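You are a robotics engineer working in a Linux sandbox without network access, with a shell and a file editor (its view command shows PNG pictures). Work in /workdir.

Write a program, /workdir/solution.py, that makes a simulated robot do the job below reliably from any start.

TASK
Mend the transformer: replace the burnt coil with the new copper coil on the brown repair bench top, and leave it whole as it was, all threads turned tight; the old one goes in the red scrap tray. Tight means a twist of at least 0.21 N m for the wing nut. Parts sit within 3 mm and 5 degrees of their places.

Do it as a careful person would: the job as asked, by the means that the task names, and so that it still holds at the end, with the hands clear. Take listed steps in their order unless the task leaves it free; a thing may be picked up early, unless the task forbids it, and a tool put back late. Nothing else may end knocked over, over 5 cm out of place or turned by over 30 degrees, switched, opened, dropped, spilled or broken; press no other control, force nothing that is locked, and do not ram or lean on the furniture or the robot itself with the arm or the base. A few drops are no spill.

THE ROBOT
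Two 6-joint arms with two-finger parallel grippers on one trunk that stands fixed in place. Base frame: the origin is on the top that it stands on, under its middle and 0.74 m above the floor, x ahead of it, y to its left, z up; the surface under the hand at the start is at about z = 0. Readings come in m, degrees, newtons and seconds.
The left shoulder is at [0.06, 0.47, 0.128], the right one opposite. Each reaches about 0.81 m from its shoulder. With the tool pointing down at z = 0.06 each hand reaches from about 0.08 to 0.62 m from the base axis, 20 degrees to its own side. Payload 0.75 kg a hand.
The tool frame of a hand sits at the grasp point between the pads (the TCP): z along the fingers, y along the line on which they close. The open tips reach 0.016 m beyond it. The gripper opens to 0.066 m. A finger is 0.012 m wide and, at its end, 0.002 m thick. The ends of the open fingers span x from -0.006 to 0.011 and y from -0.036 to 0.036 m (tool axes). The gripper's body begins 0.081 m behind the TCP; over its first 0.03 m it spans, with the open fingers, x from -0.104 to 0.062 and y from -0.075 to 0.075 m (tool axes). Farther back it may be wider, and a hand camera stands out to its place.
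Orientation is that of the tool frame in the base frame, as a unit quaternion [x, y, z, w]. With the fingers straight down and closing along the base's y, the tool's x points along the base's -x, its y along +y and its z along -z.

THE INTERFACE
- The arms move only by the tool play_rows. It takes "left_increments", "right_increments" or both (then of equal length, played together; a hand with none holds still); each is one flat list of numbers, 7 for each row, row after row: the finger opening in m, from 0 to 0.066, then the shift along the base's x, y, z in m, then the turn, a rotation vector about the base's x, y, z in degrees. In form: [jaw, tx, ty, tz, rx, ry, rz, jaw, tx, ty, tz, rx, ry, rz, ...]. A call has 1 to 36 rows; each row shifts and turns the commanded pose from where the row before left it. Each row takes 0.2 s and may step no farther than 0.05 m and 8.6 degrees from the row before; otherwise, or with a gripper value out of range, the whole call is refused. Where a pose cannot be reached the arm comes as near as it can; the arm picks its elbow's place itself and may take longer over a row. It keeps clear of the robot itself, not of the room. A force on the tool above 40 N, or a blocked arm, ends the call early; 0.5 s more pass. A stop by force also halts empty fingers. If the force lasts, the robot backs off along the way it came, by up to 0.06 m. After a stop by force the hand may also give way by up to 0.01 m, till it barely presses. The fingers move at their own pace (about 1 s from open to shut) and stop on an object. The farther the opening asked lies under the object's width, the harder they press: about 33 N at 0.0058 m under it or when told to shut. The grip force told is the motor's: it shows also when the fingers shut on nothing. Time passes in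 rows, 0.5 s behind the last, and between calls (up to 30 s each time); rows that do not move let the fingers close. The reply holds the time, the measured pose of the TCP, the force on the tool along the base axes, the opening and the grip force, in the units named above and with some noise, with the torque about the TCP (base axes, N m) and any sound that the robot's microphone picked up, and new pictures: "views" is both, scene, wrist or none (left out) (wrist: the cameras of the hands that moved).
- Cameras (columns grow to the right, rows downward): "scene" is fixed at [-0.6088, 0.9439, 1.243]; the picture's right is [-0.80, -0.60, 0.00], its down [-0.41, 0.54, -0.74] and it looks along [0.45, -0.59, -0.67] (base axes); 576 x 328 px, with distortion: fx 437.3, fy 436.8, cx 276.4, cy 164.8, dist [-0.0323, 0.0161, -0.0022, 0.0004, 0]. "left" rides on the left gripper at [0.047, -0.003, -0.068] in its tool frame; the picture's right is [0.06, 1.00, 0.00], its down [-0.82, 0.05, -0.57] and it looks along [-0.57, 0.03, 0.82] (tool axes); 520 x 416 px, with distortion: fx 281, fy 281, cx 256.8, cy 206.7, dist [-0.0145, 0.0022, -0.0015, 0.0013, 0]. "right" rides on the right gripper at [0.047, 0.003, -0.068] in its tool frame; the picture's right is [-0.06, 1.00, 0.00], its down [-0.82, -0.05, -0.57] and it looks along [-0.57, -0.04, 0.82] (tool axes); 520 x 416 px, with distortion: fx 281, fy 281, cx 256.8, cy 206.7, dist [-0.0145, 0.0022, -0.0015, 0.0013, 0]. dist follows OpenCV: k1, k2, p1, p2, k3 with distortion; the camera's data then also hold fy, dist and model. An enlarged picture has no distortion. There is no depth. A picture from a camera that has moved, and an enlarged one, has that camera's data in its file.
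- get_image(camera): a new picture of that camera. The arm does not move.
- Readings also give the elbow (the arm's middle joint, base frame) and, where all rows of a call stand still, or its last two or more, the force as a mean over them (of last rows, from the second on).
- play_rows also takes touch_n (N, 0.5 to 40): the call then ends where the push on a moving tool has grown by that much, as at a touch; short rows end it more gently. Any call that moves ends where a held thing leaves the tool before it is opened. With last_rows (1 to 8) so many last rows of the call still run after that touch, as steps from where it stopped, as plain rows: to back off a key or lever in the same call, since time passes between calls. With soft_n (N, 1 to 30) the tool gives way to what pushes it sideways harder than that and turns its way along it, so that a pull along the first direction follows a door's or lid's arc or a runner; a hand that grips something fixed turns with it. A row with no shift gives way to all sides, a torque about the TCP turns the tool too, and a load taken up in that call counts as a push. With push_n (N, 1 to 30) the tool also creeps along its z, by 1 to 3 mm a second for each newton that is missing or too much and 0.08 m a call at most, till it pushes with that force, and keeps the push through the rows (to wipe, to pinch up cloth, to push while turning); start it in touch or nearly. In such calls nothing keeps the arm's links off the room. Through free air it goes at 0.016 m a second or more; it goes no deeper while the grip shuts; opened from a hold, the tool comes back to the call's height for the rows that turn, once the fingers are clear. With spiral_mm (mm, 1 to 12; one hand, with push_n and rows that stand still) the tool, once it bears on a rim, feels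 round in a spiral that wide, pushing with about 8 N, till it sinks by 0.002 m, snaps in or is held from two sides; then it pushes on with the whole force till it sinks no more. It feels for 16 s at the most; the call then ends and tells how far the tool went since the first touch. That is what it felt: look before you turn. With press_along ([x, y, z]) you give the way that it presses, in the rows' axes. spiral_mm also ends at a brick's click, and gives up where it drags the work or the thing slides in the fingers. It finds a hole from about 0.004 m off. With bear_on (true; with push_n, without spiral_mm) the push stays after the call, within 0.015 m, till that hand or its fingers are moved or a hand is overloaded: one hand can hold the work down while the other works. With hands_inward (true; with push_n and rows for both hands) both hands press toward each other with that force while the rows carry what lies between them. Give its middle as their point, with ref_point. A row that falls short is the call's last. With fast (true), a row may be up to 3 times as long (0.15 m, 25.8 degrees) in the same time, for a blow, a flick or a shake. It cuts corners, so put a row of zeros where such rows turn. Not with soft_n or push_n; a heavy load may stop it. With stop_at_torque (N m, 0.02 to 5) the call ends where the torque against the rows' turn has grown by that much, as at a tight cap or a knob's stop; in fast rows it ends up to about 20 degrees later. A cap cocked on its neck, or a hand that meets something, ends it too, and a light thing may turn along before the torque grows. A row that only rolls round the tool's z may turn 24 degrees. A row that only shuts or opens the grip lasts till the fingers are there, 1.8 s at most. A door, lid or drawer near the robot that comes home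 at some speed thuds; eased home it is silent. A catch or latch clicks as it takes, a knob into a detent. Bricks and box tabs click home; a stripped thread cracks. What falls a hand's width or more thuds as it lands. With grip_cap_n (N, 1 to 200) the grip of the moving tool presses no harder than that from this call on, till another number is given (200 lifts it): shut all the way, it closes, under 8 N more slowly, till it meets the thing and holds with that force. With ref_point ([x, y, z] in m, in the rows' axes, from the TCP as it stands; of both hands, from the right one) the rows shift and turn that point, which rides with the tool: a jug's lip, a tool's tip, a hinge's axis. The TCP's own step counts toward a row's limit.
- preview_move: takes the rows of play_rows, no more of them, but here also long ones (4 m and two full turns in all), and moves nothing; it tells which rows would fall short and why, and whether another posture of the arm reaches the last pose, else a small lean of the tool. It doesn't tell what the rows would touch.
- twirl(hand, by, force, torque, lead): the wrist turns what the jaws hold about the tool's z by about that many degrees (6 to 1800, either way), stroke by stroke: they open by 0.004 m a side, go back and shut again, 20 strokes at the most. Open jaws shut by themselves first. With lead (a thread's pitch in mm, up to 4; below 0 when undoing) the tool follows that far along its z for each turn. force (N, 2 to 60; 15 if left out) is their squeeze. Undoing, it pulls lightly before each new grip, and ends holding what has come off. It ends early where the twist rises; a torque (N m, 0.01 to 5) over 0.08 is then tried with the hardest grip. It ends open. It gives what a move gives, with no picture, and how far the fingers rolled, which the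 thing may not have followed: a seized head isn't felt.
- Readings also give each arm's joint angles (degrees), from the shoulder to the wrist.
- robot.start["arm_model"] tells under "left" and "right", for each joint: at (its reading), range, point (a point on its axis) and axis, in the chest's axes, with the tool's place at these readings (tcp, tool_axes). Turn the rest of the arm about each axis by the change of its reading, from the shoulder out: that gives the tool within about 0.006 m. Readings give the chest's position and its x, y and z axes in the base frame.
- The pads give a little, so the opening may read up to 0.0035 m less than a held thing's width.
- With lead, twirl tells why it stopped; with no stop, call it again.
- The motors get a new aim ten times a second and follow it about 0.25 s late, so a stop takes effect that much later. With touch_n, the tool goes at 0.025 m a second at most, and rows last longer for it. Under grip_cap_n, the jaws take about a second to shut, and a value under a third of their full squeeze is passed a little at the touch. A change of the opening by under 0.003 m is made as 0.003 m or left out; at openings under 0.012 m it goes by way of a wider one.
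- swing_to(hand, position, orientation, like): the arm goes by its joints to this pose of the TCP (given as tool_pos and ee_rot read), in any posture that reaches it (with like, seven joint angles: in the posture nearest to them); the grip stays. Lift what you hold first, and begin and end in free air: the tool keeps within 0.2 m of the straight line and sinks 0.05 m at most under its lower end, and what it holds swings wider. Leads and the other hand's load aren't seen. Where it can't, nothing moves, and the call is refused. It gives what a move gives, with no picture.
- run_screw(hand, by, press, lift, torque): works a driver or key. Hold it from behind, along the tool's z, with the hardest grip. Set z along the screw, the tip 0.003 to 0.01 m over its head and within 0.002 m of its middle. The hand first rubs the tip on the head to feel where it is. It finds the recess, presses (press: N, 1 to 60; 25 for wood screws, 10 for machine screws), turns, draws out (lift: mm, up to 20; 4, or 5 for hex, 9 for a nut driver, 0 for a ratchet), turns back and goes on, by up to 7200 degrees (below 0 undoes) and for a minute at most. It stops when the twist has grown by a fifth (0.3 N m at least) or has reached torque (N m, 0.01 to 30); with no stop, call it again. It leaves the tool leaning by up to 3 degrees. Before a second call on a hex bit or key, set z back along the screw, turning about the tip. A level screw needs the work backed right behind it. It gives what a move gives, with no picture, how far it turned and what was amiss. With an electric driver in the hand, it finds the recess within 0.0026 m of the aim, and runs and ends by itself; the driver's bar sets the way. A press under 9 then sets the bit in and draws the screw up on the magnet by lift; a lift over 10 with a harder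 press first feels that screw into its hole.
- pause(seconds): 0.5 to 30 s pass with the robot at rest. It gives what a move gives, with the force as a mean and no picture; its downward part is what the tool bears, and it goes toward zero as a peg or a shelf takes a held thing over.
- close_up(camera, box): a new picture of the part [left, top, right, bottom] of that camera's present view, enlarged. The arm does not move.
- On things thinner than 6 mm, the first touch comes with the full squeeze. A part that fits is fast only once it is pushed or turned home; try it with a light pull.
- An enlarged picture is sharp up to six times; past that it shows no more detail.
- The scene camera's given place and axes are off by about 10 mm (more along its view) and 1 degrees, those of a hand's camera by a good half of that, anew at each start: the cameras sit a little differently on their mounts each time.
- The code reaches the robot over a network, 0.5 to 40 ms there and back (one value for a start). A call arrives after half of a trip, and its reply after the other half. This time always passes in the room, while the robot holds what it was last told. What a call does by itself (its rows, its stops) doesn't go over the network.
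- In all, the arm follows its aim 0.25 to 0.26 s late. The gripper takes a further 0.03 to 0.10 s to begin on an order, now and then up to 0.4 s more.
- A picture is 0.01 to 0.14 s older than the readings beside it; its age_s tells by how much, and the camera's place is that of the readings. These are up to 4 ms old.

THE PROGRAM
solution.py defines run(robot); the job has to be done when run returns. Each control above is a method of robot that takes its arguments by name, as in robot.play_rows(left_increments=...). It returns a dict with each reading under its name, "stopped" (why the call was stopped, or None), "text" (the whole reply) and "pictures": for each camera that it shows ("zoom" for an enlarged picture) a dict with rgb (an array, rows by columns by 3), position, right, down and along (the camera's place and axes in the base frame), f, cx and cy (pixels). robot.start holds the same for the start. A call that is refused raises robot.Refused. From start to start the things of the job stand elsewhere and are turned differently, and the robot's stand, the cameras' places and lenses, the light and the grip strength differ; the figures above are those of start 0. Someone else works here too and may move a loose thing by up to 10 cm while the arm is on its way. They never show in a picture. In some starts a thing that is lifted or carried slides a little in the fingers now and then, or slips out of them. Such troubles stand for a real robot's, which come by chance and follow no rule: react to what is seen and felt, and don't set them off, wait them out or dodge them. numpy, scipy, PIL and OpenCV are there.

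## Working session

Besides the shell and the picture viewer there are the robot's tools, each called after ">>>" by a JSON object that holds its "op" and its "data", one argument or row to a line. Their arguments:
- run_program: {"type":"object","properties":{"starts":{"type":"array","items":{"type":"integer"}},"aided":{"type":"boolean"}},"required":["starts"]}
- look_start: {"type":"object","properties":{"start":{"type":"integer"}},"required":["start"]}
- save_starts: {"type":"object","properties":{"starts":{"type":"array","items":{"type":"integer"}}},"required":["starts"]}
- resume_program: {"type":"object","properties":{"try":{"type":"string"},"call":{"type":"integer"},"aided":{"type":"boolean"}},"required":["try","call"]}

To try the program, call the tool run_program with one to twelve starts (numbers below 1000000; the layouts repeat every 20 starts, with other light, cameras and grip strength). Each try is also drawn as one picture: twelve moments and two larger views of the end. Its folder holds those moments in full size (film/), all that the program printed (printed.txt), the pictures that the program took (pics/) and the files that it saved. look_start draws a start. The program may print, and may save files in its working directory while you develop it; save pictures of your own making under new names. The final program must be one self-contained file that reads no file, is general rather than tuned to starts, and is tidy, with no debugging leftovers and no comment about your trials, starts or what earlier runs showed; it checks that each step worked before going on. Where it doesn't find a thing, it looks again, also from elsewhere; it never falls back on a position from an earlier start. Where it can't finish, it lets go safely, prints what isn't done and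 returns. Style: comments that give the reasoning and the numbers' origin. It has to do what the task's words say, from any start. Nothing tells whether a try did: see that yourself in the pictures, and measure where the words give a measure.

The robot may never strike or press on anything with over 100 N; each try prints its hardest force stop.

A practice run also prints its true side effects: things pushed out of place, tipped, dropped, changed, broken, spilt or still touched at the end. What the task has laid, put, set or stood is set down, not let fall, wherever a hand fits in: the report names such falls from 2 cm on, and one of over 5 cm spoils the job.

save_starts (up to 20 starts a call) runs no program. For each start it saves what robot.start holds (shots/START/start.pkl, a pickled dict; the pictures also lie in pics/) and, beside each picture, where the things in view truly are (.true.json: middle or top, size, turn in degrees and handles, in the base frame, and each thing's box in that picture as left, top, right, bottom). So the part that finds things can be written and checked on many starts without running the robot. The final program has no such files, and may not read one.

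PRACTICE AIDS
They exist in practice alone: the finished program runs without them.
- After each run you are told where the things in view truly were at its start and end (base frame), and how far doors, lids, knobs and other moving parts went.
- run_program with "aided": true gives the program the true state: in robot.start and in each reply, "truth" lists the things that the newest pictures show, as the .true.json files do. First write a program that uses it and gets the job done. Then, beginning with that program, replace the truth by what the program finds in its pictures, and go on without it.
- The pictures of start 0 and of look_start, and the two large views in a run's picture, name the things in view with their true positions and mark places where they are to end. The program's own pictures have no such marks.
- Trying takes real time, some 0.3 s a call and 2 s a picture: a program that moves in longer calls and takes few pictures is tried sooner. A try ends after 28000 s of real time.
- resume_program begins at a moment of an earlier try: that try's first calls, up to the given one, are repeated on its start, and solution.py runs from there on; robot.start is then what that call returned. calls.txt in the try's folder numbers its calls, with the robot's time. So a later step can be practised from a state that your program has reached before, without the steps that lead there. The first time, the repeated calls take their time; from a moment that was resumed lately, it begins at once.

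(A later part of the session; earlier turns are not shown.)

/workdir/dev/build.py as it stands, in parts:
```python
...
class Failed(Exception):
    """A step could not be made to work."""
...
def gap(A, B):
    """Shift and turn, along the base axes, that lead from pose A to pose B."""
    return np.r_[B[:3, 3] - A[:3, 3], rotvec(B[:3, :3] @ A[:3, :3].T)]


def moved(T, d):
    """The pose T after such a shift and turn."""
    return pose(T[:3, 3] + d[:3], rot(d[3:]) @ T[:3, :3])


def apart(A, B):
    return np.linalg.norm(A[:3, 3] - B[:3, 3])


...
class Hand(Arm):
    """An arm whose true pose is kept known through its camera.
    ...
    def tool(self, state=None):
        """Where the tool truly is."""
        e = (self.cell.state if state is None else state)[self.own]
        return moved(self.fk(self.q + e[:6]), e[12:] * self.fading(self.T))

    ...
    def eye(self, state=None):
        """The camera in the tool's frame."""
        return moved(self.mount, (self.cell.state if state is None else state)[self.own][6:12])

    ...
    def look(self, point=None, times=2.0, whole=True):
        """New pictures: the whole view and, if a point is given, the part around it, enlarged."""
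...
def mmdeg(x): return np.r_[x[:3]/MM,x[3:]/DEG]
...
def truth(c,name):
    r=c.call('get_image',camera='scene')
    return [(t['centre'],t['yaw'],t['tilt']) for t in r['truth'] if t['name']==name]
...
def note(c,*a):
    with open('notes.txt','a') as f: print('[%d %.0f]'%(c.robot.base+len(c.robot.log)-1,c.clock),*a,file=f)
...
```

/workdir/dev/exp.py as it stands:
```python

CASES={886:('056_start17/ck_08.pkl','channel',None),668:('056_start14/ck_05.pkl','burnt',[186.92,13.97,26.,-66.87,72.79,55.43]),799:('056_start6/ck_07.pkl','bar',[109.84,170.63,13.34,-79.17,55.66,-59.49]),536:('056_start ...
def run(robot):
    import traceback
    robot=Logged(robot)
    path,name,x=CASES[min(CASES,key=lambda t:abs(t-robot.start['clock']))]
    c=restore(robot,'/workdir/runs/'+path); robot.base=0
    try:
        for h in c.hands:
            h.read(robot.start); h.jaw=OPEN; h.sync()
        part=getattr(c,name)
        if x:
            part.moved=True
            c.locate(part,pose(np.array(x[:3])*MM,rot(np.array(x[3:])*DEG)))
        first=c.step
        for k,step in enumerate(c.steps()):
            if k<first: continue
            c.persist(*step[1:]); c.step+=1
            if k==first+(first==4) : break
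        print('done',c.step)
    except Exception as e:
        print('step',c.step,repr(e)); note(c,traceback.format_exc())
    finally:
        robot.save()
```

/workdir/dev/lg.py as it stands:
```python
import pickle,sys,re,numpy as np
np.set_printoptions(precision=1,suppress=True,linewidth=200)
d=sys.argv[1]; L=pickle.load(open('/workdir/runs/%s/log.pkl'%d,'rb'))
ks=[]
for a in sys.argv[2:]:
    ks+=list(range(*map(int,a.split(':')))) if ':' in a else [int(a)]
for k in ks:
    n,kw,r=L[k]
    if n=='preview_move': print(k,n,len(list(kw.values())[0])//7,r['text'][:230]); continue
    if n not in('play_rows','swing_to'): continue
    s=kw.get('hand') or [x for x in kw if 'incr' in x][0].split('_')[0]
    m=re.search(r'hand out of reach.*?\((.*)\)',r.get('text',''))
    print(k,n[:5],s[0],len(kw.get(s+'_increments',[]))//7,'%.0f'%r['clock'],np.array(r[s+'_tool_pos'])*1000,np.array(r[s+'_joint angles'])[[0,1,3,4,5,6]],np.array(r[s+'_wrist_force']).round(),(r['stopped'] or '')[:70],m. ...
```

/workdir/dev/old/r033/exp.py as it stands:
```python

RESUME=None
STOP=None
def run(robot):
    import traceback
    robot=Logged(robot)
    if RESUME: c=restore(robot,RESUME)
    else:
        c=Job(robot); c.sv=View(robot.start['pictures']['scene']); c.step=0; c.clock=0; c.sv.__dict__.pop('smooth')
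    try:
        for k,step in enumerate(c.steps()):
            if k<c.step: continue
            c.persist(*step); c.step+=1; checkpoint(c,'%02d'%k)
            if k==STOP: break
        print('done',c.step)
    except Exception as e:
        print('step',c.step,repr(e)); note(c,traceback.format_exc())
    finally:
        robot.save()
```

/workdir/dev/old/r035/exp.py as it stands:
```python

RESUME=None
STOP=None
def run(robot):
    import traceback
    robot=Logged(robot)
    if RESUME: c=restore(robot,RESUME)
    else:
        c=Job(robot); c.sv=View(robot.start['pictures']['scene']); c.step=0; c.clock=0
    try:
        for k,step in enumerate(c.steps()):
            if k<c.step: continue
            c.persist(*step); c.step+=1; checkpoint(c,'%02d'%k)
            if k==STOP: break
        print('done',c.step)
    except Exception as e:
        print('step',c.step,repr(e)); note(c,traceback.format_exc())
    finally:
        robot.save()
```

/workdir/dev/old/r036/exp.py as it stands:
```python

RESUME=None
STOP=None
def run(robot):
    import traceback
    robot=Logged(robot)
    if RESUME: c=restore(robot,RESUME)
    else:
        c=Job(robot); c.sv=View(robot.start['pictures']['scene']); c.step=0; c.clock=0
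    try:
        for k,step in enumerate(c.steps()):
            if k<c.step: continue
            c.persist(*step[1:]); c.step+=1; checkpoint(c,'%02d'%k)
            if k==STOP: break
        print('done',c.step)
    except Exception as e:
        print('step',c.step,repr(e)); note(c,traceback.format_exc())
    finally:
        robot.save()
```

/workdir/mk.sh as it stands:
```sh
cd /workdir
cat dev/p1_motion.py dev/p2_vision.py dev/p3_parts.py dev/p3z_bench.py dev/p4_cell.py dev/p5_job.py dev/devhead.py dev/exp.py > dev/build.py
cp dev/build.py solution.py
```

View /tmp/m.png

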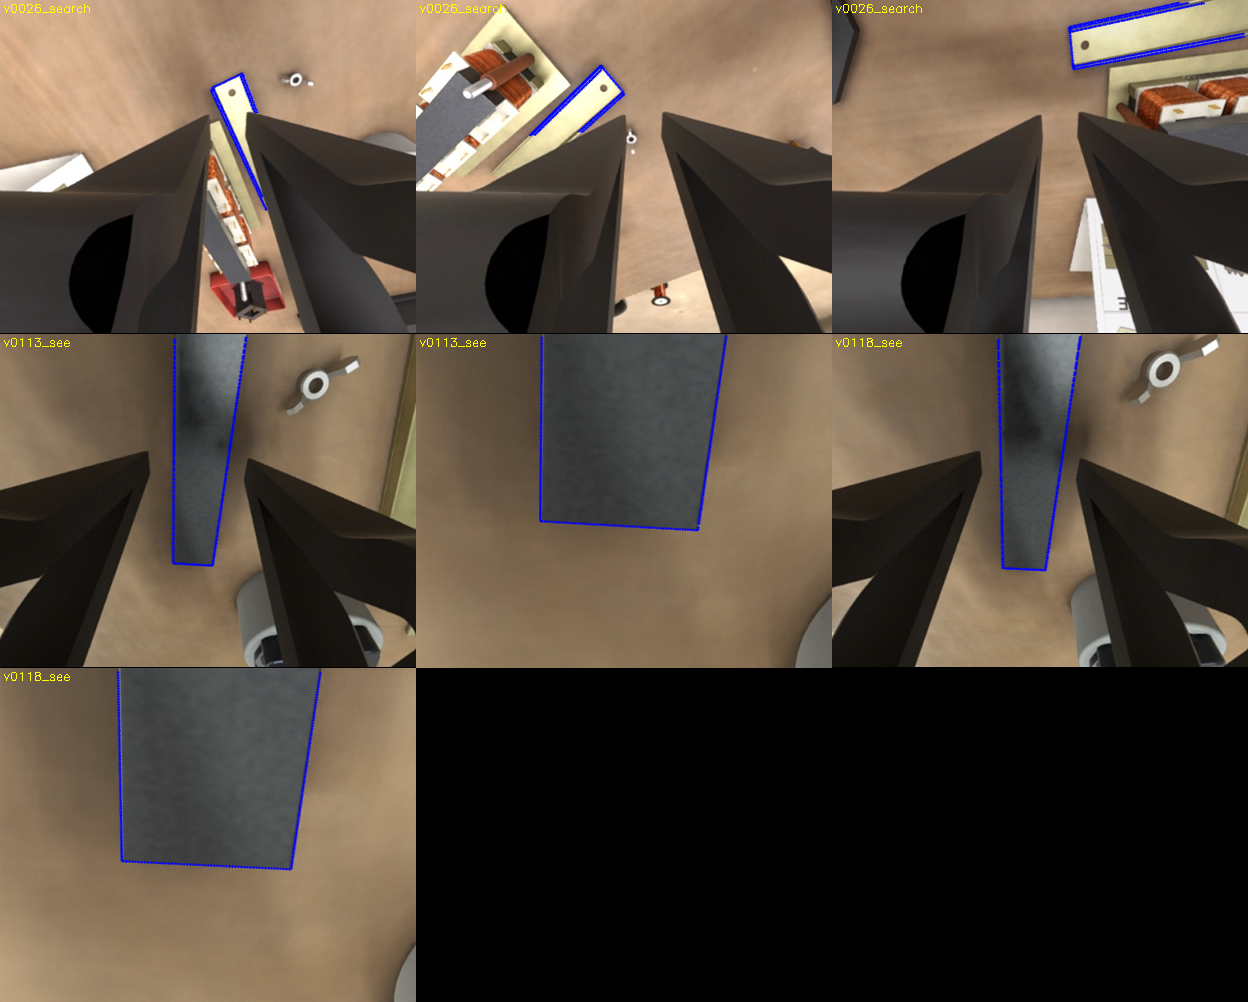

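```bash
cd /workdir; python3 dev/lg.py 064_start6 117:120 | cut -c1-110; grep -a "gripped" runs/064_start6/notes.txt | sed -n 3p | tail -c 70; cat >> dev/exp.py <<'E'
_move=Hand.move
def move(self,*st,**o):
    if o.get('step')==0.005 and apart(st[0],self.tool())>0.03:
        A=self.tool()
        for k,s in enumerate((0,0.15,0.3,0.6)):
            if s: _move(self,moved(A,gap(A,st[0])*s),**o)
            v=self.look()[0]; cv2.imwrite('push%d.png'%k,v.rgb[:,:,::-1]); note(self.cell,'at',s,mmdeg(gap(np.eye(4),self.tool()))[:3],self.force,truth(self.cell,'clamp channel'))
        raise Failed('enough')
    return _move(self,*st,**o)
Hand.move=move
E
sh mk.sh
```

```text
119 play_ l 5 968 [-47.1 162.9  17.4] [108.1   8.7 122.7   2.5  49.8   1.8] [1. 2. 1.] stopped in row 4 (left 
now the measured one 0.0397 0.0 [ 1.84  7.2  -2.63  1.71 -0.29  0.51]
```

>>> {"op": "resume_program", "data": {
  "try": "056_start17",
  "call": 614,
  "aided": true
}}

```text
start 17: the program ran to its end; ended at 931 s after 25 calls; force stops 0; side effects: none; picture: runs/065_start17/film.png
truly, at the start (base frame, m): copper coil middle [0.205, 0.015, 0.056], turned -90.0 degrees; copper coil middle [0.189, -0.233, 0.03], turned -156.0 degrees; copper coil middle [0.205, -0.095, 0.056], turned -90.0 degrees; laminated bar middle [0.205, -0.04, 0.088], turned -90.0 degrees; clamp channel middle [0.205, -0.04, 0.093], turned -90.0 degrees; wing nut middle [0.205, 0.046, 0.107], turned -90.0 degrees; wing nut middle [0.205, -0.126, 0.107], turned -90.0 degrees; burnt coil middle [0.205, -0.04, 0.056], turned -90.0 degrees; red scrap tray top [0.235, 0.235, 0.004], turned -90.0 degrees; leaflet middle [0.466, 0.028, 0.133], turned -99.0 degrees; transformer core middle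 [0.205, -0.04, 0.057], turned -90.0 degrees; red scrap tray middle [0.235, 0.235, 0.015], turned -90.0 degrees
truly, at the end (base frame, m): copper coil middle [0.205, 0.015, 0.056], turned -90.0 degrees; copper coil middle [0.205, -0.04, 0.056], turned -90.0 degrees; copper coil middle [0.205, -0.095, 0.056], turned -90.0 degrees; laminated bar middle [0.205, -0.041, 0.088], turned -90.0 degrees; clamp channel middle [0.135, -0.079, 0.006], turned -86.0 degrees; wing nut middle [0.089, 0.12, 0.009], turned -174.0 degrees; wing nut middle [0.076, -0.153, 0.009], turned -28.0 degrees; burnt coil middle [0.237, 0.235, 0.034], turned -53.0 degrees; red scrap tray top [0.235, 0.235, 0.004], turned -90.0 degrees; transformer core middle [0.205, -0.04, 0.057], turned -90.0 degrees; red scrap tray middle [0.235, 0.235, 0.015], turned -90.0 degrees; leaflet middle [0.466, 0.028, 0.133], turned -99.0 degrees; yellow wound tooth middle [-0.065, -0.3, 0.034], turned -84.0 degrees
step 9 Failed('enough')
```

```bash
cd /workdir; cp dev/old/r052/solution.py solution.py; d=$(ls -d runs/* | tail -1); grep -a " at \|dip\|see " $d/notes.txt | cut -c1-150; python3 -c "
import cv2,numpy as np
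cv2.imwrite('/tmp/m.png',np.hstack([cv2.imread('$d/push%d.png'%k)[:260,60:460] for k in range(4)]))"
```

```text
[7 914]    see clamp channel 0.74 n624 (1) [ 6.66  1.85 -0.91 -1.49  1.14 -0.41]
[11 921]    dip from 20.7 went 2.0 [-1.3 -6.4  3.6]
[12 923]    dip from 18.7 went 0.0 [-0.9  1.9  5.5]
[16 925] at 0 [133.34  41.25  23.76] [0.5 6.7 0.4] []
[19 927] at 0.15 [134.17  21.14  23.2 ] [0.8 1.3 0.6] []
[22 929] at 0.3 [135.12   3.91  22.74] [ 0.1 -3.7 -2.4] [([0.135, -0.079, 0.006], -86.0, 180)]
[25 931] at 0.6 [137.75 -32.07  23.46] [-0.6 -7.9 -0.9] [([0.135, -0.079, 0.006], -86.0, 180)]
```

View /tmp/m.png

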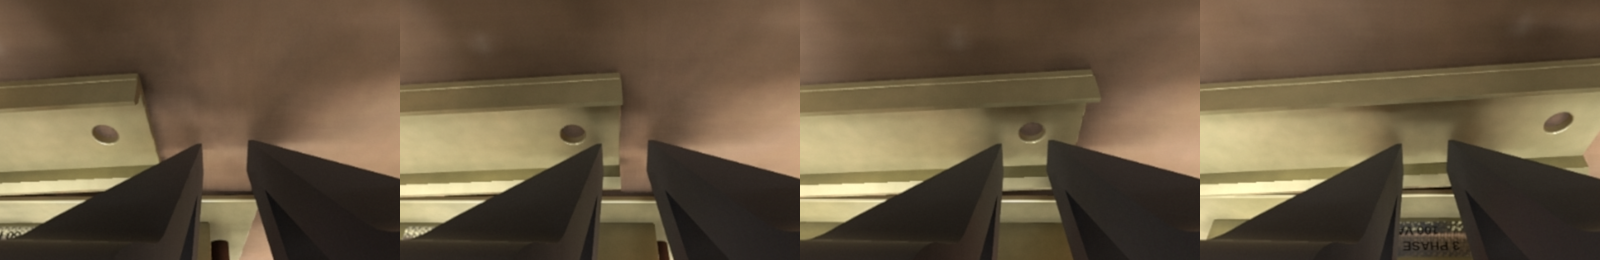

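```bash
cd /workdir; md5sum solution.py dev/old/r052/solution.py; wc -l solution.py dev/p*.py; ls runs | tail -8; cat mk.sh; cat dev/exp_plain.py; cat dev/exp_slip.py
```

```text
1f369f2afb90d0e81ec9143d626ca4e4  solution.py
1f369f2afb90d0e81ec9143d626ca4e4  dev/old/r052/solution.py
  2283 solution.py
   351 dev/p1_motion.py
   400 dev/p2_vision.py
   240 dev/p3_parts.py
    46 dev/p3z_bench.py
   321 dev/p4_cell.py
  1061 dev/p5_job.py
     8 dev/prof.py
  4710 total
058_start17
059_start8
060_start6
061_start11
062_start17
063_start8
064_start6
065_start17
cd /workdir
cat dev/p1_motion.py dev/p2_vision.py dev/p3_parts.py dev/p3z_bench.py dev/p4_cell.py dev/p5_job.py dev/devhead.py dev/exp.py > dev/build.py
cp dev/build.py solution.py

def run(robot):
    import traceback
    robot=Logged(robot)
    c=Job(robot); c.sv=View(robot.start['pictures']['scene']); c.step=0; c.clock=0
    try:
        for k,step in enumerate(c.steps()):
            c.persist(*step[1:]); c.step+=1; checkpoint(c,'%02d'%k)
        print('done',c.step)
    except Exception as e:
        print('step',c.step,repr(e)); note(c,traceback.format_exc())
    finally:
        robot.save()

def run(robot):
    import traceback
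    robot=Logged(robot)
    c=Job(robot); c.sv=View(robot.start['pictures']['scene']); c.step=0; c.clock=0
    rng=np.random.default_rng(int(abs(robot.start['left_tool_pos'][0])*1e4)+int(robot.start['pictures']['left']['rgb'].sum()))
    plain=Hand.aim; st=dict(step=-1,busy=False,left=None)
    def aim(self,poses,**o):
        part=self.held
        if part is None or part.shape is NUT or st['busy'] or st['step']==c.step: return plain(self,poses,**o)
        if st['left'] is None: st['left']=rng.uniform(0,1)*(1.8 if c.step<7 else 2.2)
        last=self.command
        for k,T in enumerate(poses):
            S=shifted(self.tool(),T[:3,3]-self.command[:3,3])@part.in_hand
            low=apply(S,part.corners)[:,2].min()-(0.08 if c.above_core(S[:3,3],0.02) else 0)
            st['left']-=np.linalg.norm(gap(last,T)[:3])/(0.2 if low<0.06 else 0.7)+np.linalg.norm(gap(last,T)[3:])/8+1/300
            last=T
            if st['left']<0:
                st.update(busy=True,step=c.step,left=None)
                try:
                    plain(self,poses[:k+1],**o)
                    S=self.tool()@part.in_hand
                    note(c,'DROP',part.name,'core frame',mmdeg(gap(np.eye(4),inv(c.core())@S)))
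                    self.grip(min(self.width+0.008,OPEN)); c.call('pause',seconds=0.5)
                finally: st['busy']=False
                self.check_grip()
        return plain(self,poses,**o)
    Hand.aim=aim
    try:
        for k,step in enumerate(c.steps()):
            st['left']=None
            c.persist(*step[1:]); c.step+=1; checkpoint(c,'%02d'%k)
            if k==9: break
        print('done',c.step)
    except Exception as e:
        print('step',c.step,repr(e)); note(c,traceback.format_exc())
    finally:
        robot.save()
```

```bash
cd /workdir; diff dev/old/r052/p3_parts.py dev/p3_parts.py; ls dev/old/r052
```

```text
119a120,121
> # The opening for pushing a part: both fingertips meet even the narrow end of the bar.
> PUSHING = 0.014
185a188,215
>         # A long part on its side is taken between its top and its underside, by the upper 9 mm.
>         for roll in np.radians([90, -90]) if self.long else []:
>             for turn in (0, np.pi):
>                 tips = down(UP * (self.size[1] / 2 - 9 * MM), turn)
>                 yield pose(self.centre, rot([roll, 0, 0])) @ tips @ pose([-PAD, 0, -TIPS]), 0.0
> 
>     def misses(self, tool):
>         """A cost for a pose of the tool that has been tried on this part in vain."""
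>         return 10 * sum(np.abs(tool - T).max() < 0.15 for T in self.missed)
> 
>     def pushes(self):
>         """For each upright face of a loose part: the way into it, and the tool's poses that are ready to push it."""
>         corners, points = apply(self.T, self.corners), hand_points(PUSHING, 10)
>         # Fingertips 6 mm up clear the base plate, and are low enough to slide a part without tipping it.
>         tip, top = np.r_[corners.mean(0)[:2], corners[:, 2].min() + 6 * MM], corners[:, 2].max()
>         for axis in np.r_[self.T[:3, :3].T, -self.T[:3, :3].T]:
>             if abs(axis[2]) > 0.5:
>                 continue
>             heading = np.arctan2(axis[1], axis[0])
>             way, tools = rz(heading)[:, 0], []
>             for turn, lean in np.radians([(turn, lean) for turn in range(0, 360, 90) for lean in range(-35, 36, 10)]):
>                 tool = down(tip, heading + turn) @ pose(R=rot([0, lean, 0])) @ pose([-PAD, 0, -TIPS])
>                 P = apply(tool, points)
>                 front = (P[P[:, 2] < top + 5 * MM] @ way).max()
>                 # It has to be the fingers that meet the part, not the hand's body; they start 6 mm short of it.
>                 if front - tip @ way < 0.035:
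>                     tools.append(inv(self.T) @ shifted(tool, way * ((corners @ way).min() - 6 * MM - front)))
>             yield way, tools
195c225
<                  BAR: [(90, 0)], CHANNEL: [(180, 0)], TRAY: []}[self.shape]
---
>                  BAR: [(90, 0)], CHANNEL: [(90, 0), (180, 0)], TRAY: []}[self.shape]
203a234,236
>         if abs(grip[2, 1]) > 0.7:
>             # A long part that was taken on its side is tipped 35 degrees; from 30 on it falls flat.
>             return self.lying([-np.sign(grip[1, 2]) * 55 * DEG, 0, 0]), self.lying([0, 0, 0])
p1_motion.py
p2_vision.py
p3_parts.py
p3z_bench.py
p4_cell.py
p5_job.py
prof.py
solution.py
```

```bash
cd /workdir; cat dev/p3_parts.py dev/p3z_bench.py
```

```text
# ---------------------------------------------------------------- the parts
#
# Sizes are in mm, as measured on the parts and on the gripper. Each part's frame is in the middle
# of its underside. The transformer's x runs from stud to stud.

def at(x, y=0.0, z=0.0, turn=0.0):
    return pose(np.array([x, y, z]) * MM, rz(turn))


HALF_TURN = at(0, turn=np.pi)
CORNERS = (1, 1), (-1, 1), (-1, -1), (1, -1)
# The middle of the fingertips' ends, along the tool's z and x.
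TIPS, PAD = 16 * MM, 3.8 * MM
# The core's three legs and two studs. Each stud is threaded above a sleeve that guides the bar.
LEGS_X, LEG_TOP = (-55, 0, 55), 80
STUD_X, SLEEVE_TOP, STUD_TOP = 86, 92, 114
# The heights at which the parts sit, and at which a nut that is dropped on its stud meets the thread.
COIL_Z, BAR_Z, CHANNEL_Z, NUT_Z, THREAD_TOP = 26, 80, 88, 99, 105
# The studs are M6.
PITCH = 1 * MM


def rounded(x, y, radius):
    """The outline of a rectangle with these half sides and round corners."""
    return [(a * (x - radius) + radius * np.cos(t), b * (y - radius) + radius * np.sin(t))
            for k, (a, b) in enumerate(CORNERS) for t in (k + np.arange(5) / 4) * np.pi / 2]


def coil_shape():
    """Two flanges with the winding between them, the bore, and four pins on top."""
    s = Shape().box((-23, 23), (-26, 26), (0, 2.5)).box((-23, 23), (-26, 26), (49.5, 52))
    s.prism(rounded(21.8, 24.8, 7.5), 2.5, 49.5, smooth=True, edges='s')
    for z, normal in ((0, -UP), (52, UP)):
        bore = [np.array([a * 11.5, b * 14.5, z]) * MM for a, b in CORNERS]
        for k in range(4):
            s.line(bore[k - 1], bore[k], normal, normal)
    for a, b in CORNERS:
        s.box((-2.5, 2.5), (-0.5, 0.5), (52, 59), T=at(13 * a, 23 * b), edges='ts')
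    return s


def nut_shape():
    """The hub, and two wings along y."""
    s = Shape().round(6.58, 0, 7.1)
    wing = [(5.06, 1.21), (11.13, 3.54), (16.5, 8.6), (16.6, 14.17), (14.17, 17.2), (10.12, 16.19), (5.57, 7.59)]
    for turn in (-np.pi / 2, np.pi / 2):
        s.prism(wing, -1.5, 1.5, T=pose(R=rz(turn) @ rot([np.pi / 2, 0, 0])))
    return s


def channel_shape():
    """A web, with two flanges that reach down beside the bar."""
    s = Shape().box((-100, 100), (-17.5, 17.5), (8, 11), edges='ts')
    for y in ((15, 17.5), (-17.5, -15)):
        s.box((-100, 100), y, (0, 8), edges='bs')
    return s


def stud_shape():
    s = Shape().round(5, 4.5, SLEEVE_TOP).round(3, SLEEVE_TOP, STUD_TOP - 1.5, edges='s')
    return s.round(3, STUD_TOP - 1.5, STUD_TOP, taper=2 / 3, edges='ts')


def core_shape():
    """What stays in place: the base plate, the lower yoke between its clamps, and the studs."""
    s = Shape().box((-100, 100), (-42, 42), (0, 4.5)).box((-77, 77), (-14.5, 14.5), (4.5, COIL_Z), edges='')
    for y in ((14.5, 24.5), (-24.5, -14.5)):
        s.box((-80, 80), y, (4.5, COIL_Z))
    for end in (-1, 1):
        s.add(stud_shape(), at(end * STUD_X))
    return s


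def finger_shape(width):
    """The two fingers at this opening, in the tool's frame, with the three edges of each that its camera sees well."""
    s = Shape()
    near, far, outer = (8.82, -0.1, 16), (-1.14, -0.16, 16), (8.82, 1.46, 16)
    for side in (-1, 1):
        def place(points):
            return (np.array(points, float) * MM + [0, width / 2, 0]) * [1, side, 1]
        for a, b in ((near, far), (outer, (14.32, 14.01, -12)), (far, (-19.97, 5.15, -35))):
            s.line(*place([a, b]), (1, 0, 0), (0, 0, -1))
        s.hull(place([near, far, outer, (-1.14, 1.46, 16)]
                     + [(x, y, -45) for x in (-23.7, 20.8) for y in (6.2, 28.8)]))
        s.hull(place([(x, y, z) for x in (-20, 22) for y in (8, 70) for z in (-50, -24)]))
    return s


def grid(step, *ranges):
    """Points at most a step apart all over a box, which may be flat."""
    lines = [np.linspace(low, high, 1 + int(np.ceil((high - low) / step))) for low, high in ranges]
    return np.stack(np.meshgrid(*lines), -1).reshape(-1, 3)


@lru_cache(16)
def hand_points(width, step=24):
    """Points on the outside of a hand, in its tool frame: fingers, rail, camera, bracket and wrist."""
    half = width / 2 / MM
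    fingers = [(x, side * (half + y), 16 - 61 * s) for s in np.linspace(0, 1, 2 + 60 // step)
               for x in (-1 - 23 * s, 9 + 12 * s) for y in (6 * s, 1 + 28 * s) for side in (-1, 1)]
    # What can meet small things is the underside; for tall ones the corners above it will do.
    below = [((-32, 32), (-75, 75), (-50, -50)), ((32, 62), (-18, 18), (-58, -58)),
             ((62, 62), (-18, 18), (-100, -58)), ((-104, -32), (-24, 24), (-81, -81))]
    above = [((-32, 32), (-75, 75), (-130, -90)), ((-104, -104), (-24, 24), (-130, -130)),
             ((-35, 35), (-35, 35), (-200, -200))]
    return np.vstack([fingers] + [grid(step, *box) for box in below] + [grid(75, *box) for box in above]) * MM


COIL, NUT, CHANNEL, CORE = coil_shape(), nut_shape(), channel_shape(), core_shape()
BAR = Shape().box((-80, 80), (-14, 14), (0, 16))
LEG = Shape().box((-11, 11), (-14, 14), (COIL_Z, LEG_TOP), edges='ts')
TRAY = Shape().prism(rounded(75, 60, 9), 0, 30, smooth=True).prism(rounded(72, 57, 6), 4, 30, edges='t')
STUD_END = Shape().round(2, -0.1, 0, edges='t')
PINS = COIL.only(COIL.points[:, 2] > 53 * MM)
END_FOR_END = pose(UP * 52 * MM, rot([np.pi, 0, 0]))
# Where a coil's upper flange shows its colour, clear of the bore and the pins.
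FLANGE = np.array([(x, y, 52) for x in (-18, -6, 0, 6, 18) for y in (-22, 0, 22) if (abs(x) > 12) == (y == 0)]) * MM
# The opening for pushing a part: both fingertips meet even the narrow end of the bar.
PUSHING = 0.014


class Part:
    """A loose thing of the job. It is fitted (a pose in the transformer's frame), or lies at T, or is in_hand.

    The seat is its place in the transformer. The rest is given in mm: its size, the opening with
    which a hand comes to it, how far up it the fingertips hold it, and the height at which it meets
    the guide that leads it to its seat. Its weight (N) makes the arm sag.
    """

    def __init__(self, name, shape, seat, size, opening=0, tips=0, entry=0, weight=0.0):
        self.name, self.shape, self.seat, self.weight = name, shape, seat, weight
        self.size = np.array(size) * MM
        self.opening, self.tips, self.entry = opening * MM, tips * MM, entry * MM
        self.long = shape in (BAR, CHANNEL)
        # The least match at which it counts as seen; a nut is small and shiny.
        self.least = 0.35 if shape is NUT else 0.45
        self.fitted, self.T, self.in_hand = seat, None, None
        self.moved = False
        # The grips that have failed on it, and how often in a row it had to be laid down for a better one.
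        self.missed, self.detours = [], 0

    @property
    def centre(self):
        return UP * self.size[2] / 2

    @property
    def corners(self):
        return np.array([(x, y, z) for x, y in CORNERS for z in (0, 2)]) * self.size / 2

    def footprint(self, margin=0.0):
        """Points some 2 cm apart all over the part's underside, widened by the margin."""
        return grid(0.02, *[(-half, half) for half in self.size[:2] / 2 + margin], (0, 0))

    def fit(self, views, guess, spread, pivot=None, **swarm):
        """Lay the part on the views. A long one's sides match anywhere along it, so an end has to match too."""
        fit = Fit(self.shape, views, guess, spread, pivot).search(**swarm)
        if self.long and fit.match >= self.least:
            ends = self.shape.only(np.abs(self.shape.edges[:, 3]) < 0.5)
            slid = max((fit.T @ at(x) for x in range(-90, 91)), key=lambda T: evidence(ends, views[:1], T))
            if apart(slid, fit.T) > 3 * MM:
                other = Fit(self.shape, views, slid, spread, pivot).search(**swarm)
                fit = max(fit, other, key=lambda f: 3 * f.match + evidence(ends, views, f.T))
            fit.match *= evidence(ends, views, fit.T) > 0.25
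        return fit

    def grip(self, lean=0.0):
        """The tool's pose in the part's frame. A nut is held on the wrist's axis, so that the wrist can spin it."""
        aside = 0 if self.shape is NUT else PAD
        return down([0, 0, self.tips], 0) @ pose(R=rot([0, -lean, 0])) @ pose([-aside, 0, -TIPS])

    def working_grips(self):
        """The grips with which the part can be fitted, and what each costs. Leaning extends the reach for a coil."""
        for lean in np.arange(-20, 21, 5) * DEG if self.shape is COIL else [0.0]:
            for turn in (np.eye(4), HALF_TURN):
                yield turn @ self.grip(lean), (lean / (12 * DEG)) ** 2

    def makeshift_grips(self):
        """Grips from all round, good enough to bring the part to a better place or nearer to upright."""
        # The fingertips go some mm beyond the part's waist, closing along these lines and leaning up to so far.
        waist, beyond, turns, most = {COIL: (26, 3, [0, 90], 180), NUT: (11.3, 4, [-20, -10, 0, 10, 20], 180),
                                      BAR: (8, 3, [0], 30), CHANNEL: (6.5, 3, [0], 30)}[self.shape]
        for turn in np.radians(turns + [turn + 180 for turn in turns]):
            for lean in np.arange(-most, most + 1, 5) * DEG:
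                grip = down(UP * waist * MM, turn) @ pose(R=rot([0, lean, 0])) @ pose([-PAD, 0, beyond * MM - TIPS])
                yield grip, (np.sin(2 * turn) / 0.7) ** 2
        # A long part on its side is taken between its top and its underside, by the upper 9 mm.
        for roll in np.radians([90, -90]) if self.long else []:
            for turn in (0, np.pi):
                tips = down(UP * (self.size[1] / 2 - 9 * MM), turn)
                yield pose(self.centre, rot([roll, 0, 0])) @ tips @ pose([-PAD, 0, -TIPS]), 0.0

    def misses(self, tool):
        """A cost for a pose of the tool that has been tried on this part in vain."""
        return 10 * sum(np.abs(tool - T).max() < 0.15 for T in self.missed)

    def pushes(self):
        """For each upright face of a loose part: the way into it, and the tool's poses that are ready to push it."""
        corners, points = apply(self.T, self.corners), hand_points(PUSHING, 10)
        # Fingertips 6 mm up clear the base plate, and are low enough to slide a part without tipping it.
        tip, top = np.r_[corners.mean(0)[:2], corners[:, 2].min() + 6 * MM], corners[:, 2].max()
        for axis in np.r_[self.T[:3, :3].T, -self.T[:3, :3].T]:
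            if abs(axis[2]) > 0.5:
                continue
            heading = np.arctan2(axis[1], axis[0])
            way, tools = rz(heading)[:, 0], []
            for turn, lean in np.radians([(turn, lean) for turn in range(0, 360, 90) for lean in range(-35, 36, 10)]):
                tool = down(tip, heading + turn) @ pose(R=rot([0, lean, 0])) @ pose([-PAD, 0, -TIPS])
                P = apply(tool, points)
                front = (P[P[:, 2] < top + 5 * MM] @ way).max()
                # It has to be the fingers that meet the part, not the hand's body; they start 6 mm short of it.
                if front - tip @ way < 0.035:
                    tools.append(inv(self.T) @ shifted(tool, way * ((corners @ way).min() - 6 * MM - front)))
            yield way, tools

    def lying(self, turn):
        """The part turned by this rotation vector, its middle over the origin and its lowest point at zero."""
        R = rot(turn)
        return pose([*-(R @ self.centre)[:2], -self.shape.bottom(pose(R=R))], R)

    def rests(self):
        """The ways in which the part can lie on a level top, upright first."""
        turns = {COIL: [(0, 90), (0, -90), (90, 0), (-90, 0), (180, 0)], NUT: [(0, 90), (0, -90), (180, 0)],
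                 BAR: [(90, 0)], CHANNEL: [(90, 0), (180, 0)], TRAY: []}[self.shape]
        return [self.lying(np.radians([*turn, 0])) for turn in [(0, 0)] + turns]

    def landing(self, grip):
        """The most upright way to set the part down from this grip: its pose as it touches, and once it rests.

        The hand can lean 42 degrees before its camera meets the bench, and 22 more are made
        up by the part, which falls back on its base from well beyond that.
        """
        if abs(grip[2, 1]) > 0.7:
            # A long part that was taken on its side is tipped 35 degrees; from 30 on it falls flat.
            return self.lying([-np.sign(grip[1, 2]) * 55 * DEG, 0, 0]), self.lying([0, 0, 0])
        axis = grip[:3, 1] * [1, 1, 0] / np.hypot(*grip[:2, 1])
        lean = np.arctan2(np.cross(UP, grip[:3, 2]) @ axis, -grip[2, 2])
        rest = np.sign(lean) * np.ceil((abs(lean) - 64 * DEG) / (np.pi / 2)) * np.pi / 2
        return self.lying(axis * np.clip(rest, lean - 42 * DEG, lean + 42 * DEG)), self.lying(axis * rest)


# ---------------------------------------------------------------- room on the bench

class Bench:
    """What stands on the bench: columns of 1 cm cubes that no picture has shown to be empty."""

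    # The map covers the arms' reach, up to 0.28 m high.
    STEP, CORNER = 0.01, np.array([-0.35, -0.55, 0.0])
    cubes = CORNER + STEP * np.stack(np.indices((90, 110, 28)), -1)

    def __init__(self):
        self.votes = np.zeros(self.cubes.shape[:3], np.int16)
        self.room = None

    def carve(self, view):
        """A cube is empty if the bench shows through it; 3 pixels allow for the camera's error."""
        self.votes += view.sample(cv2.erode(np.uint8(view.bare), np.ones((7, 7))), self.cubes)
        self.room = None

    def forget(self, T, size):
        """Take a thing off the map whose shape and place are known better."""
        near = np.all(np.abs(apply(inv(T), self.cubes[:, :, 0])[..., :2]) < size[:2] / 2 + 0.02, -1)
        self.votes[near], self.room = 9, None

    def block(self, P, height):
        """Put something on the map that has turned up at the points P."""
        for i, j, _ in np.round((P - self.CORNER) / self.STEP).astype(int):
            self.votes[i:i + 1, j:j + 1, :int(height / self.STEP)] = 0
        self.room = None

    def clearance(self, P):
        """How far the points P are from what is on the map; below zero inside it."""
        if self.room is None:
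            solid = np.cumprod(self.votes == 0, 2) > 0
            # Shaded floor can pass for bench in one picture, so it takes two to vouch for a place.
            solid[..., 0] |= self.votes[..., 0] < 2
            solid = np.pad(solid, ((0, 0), (0, 0), (0, 25)))
            # The robot's mast leans back from the origin over bench that looks bare.
            x, y, _ = self.cubes[:, :, 0].transpose(2, 0, 1)
            solid[(np.abs(x + 0.07) < 0.075) & (np.abs(y) < 0.025)] = True
            # Beyond the map may stand a wall.
            solid[[0, -1]] = True
            outer, inner = ndimage.distance_transform_edt(~solid), ndimage.distance_transform_edt(solid)
            self.room = (outer - 0.5 * inner) * self.STEP
        return ndimage.map_coordinates(self.room, ((P - self.CORNER) / self.STEP).T, order=1, mode='nearest').T
```

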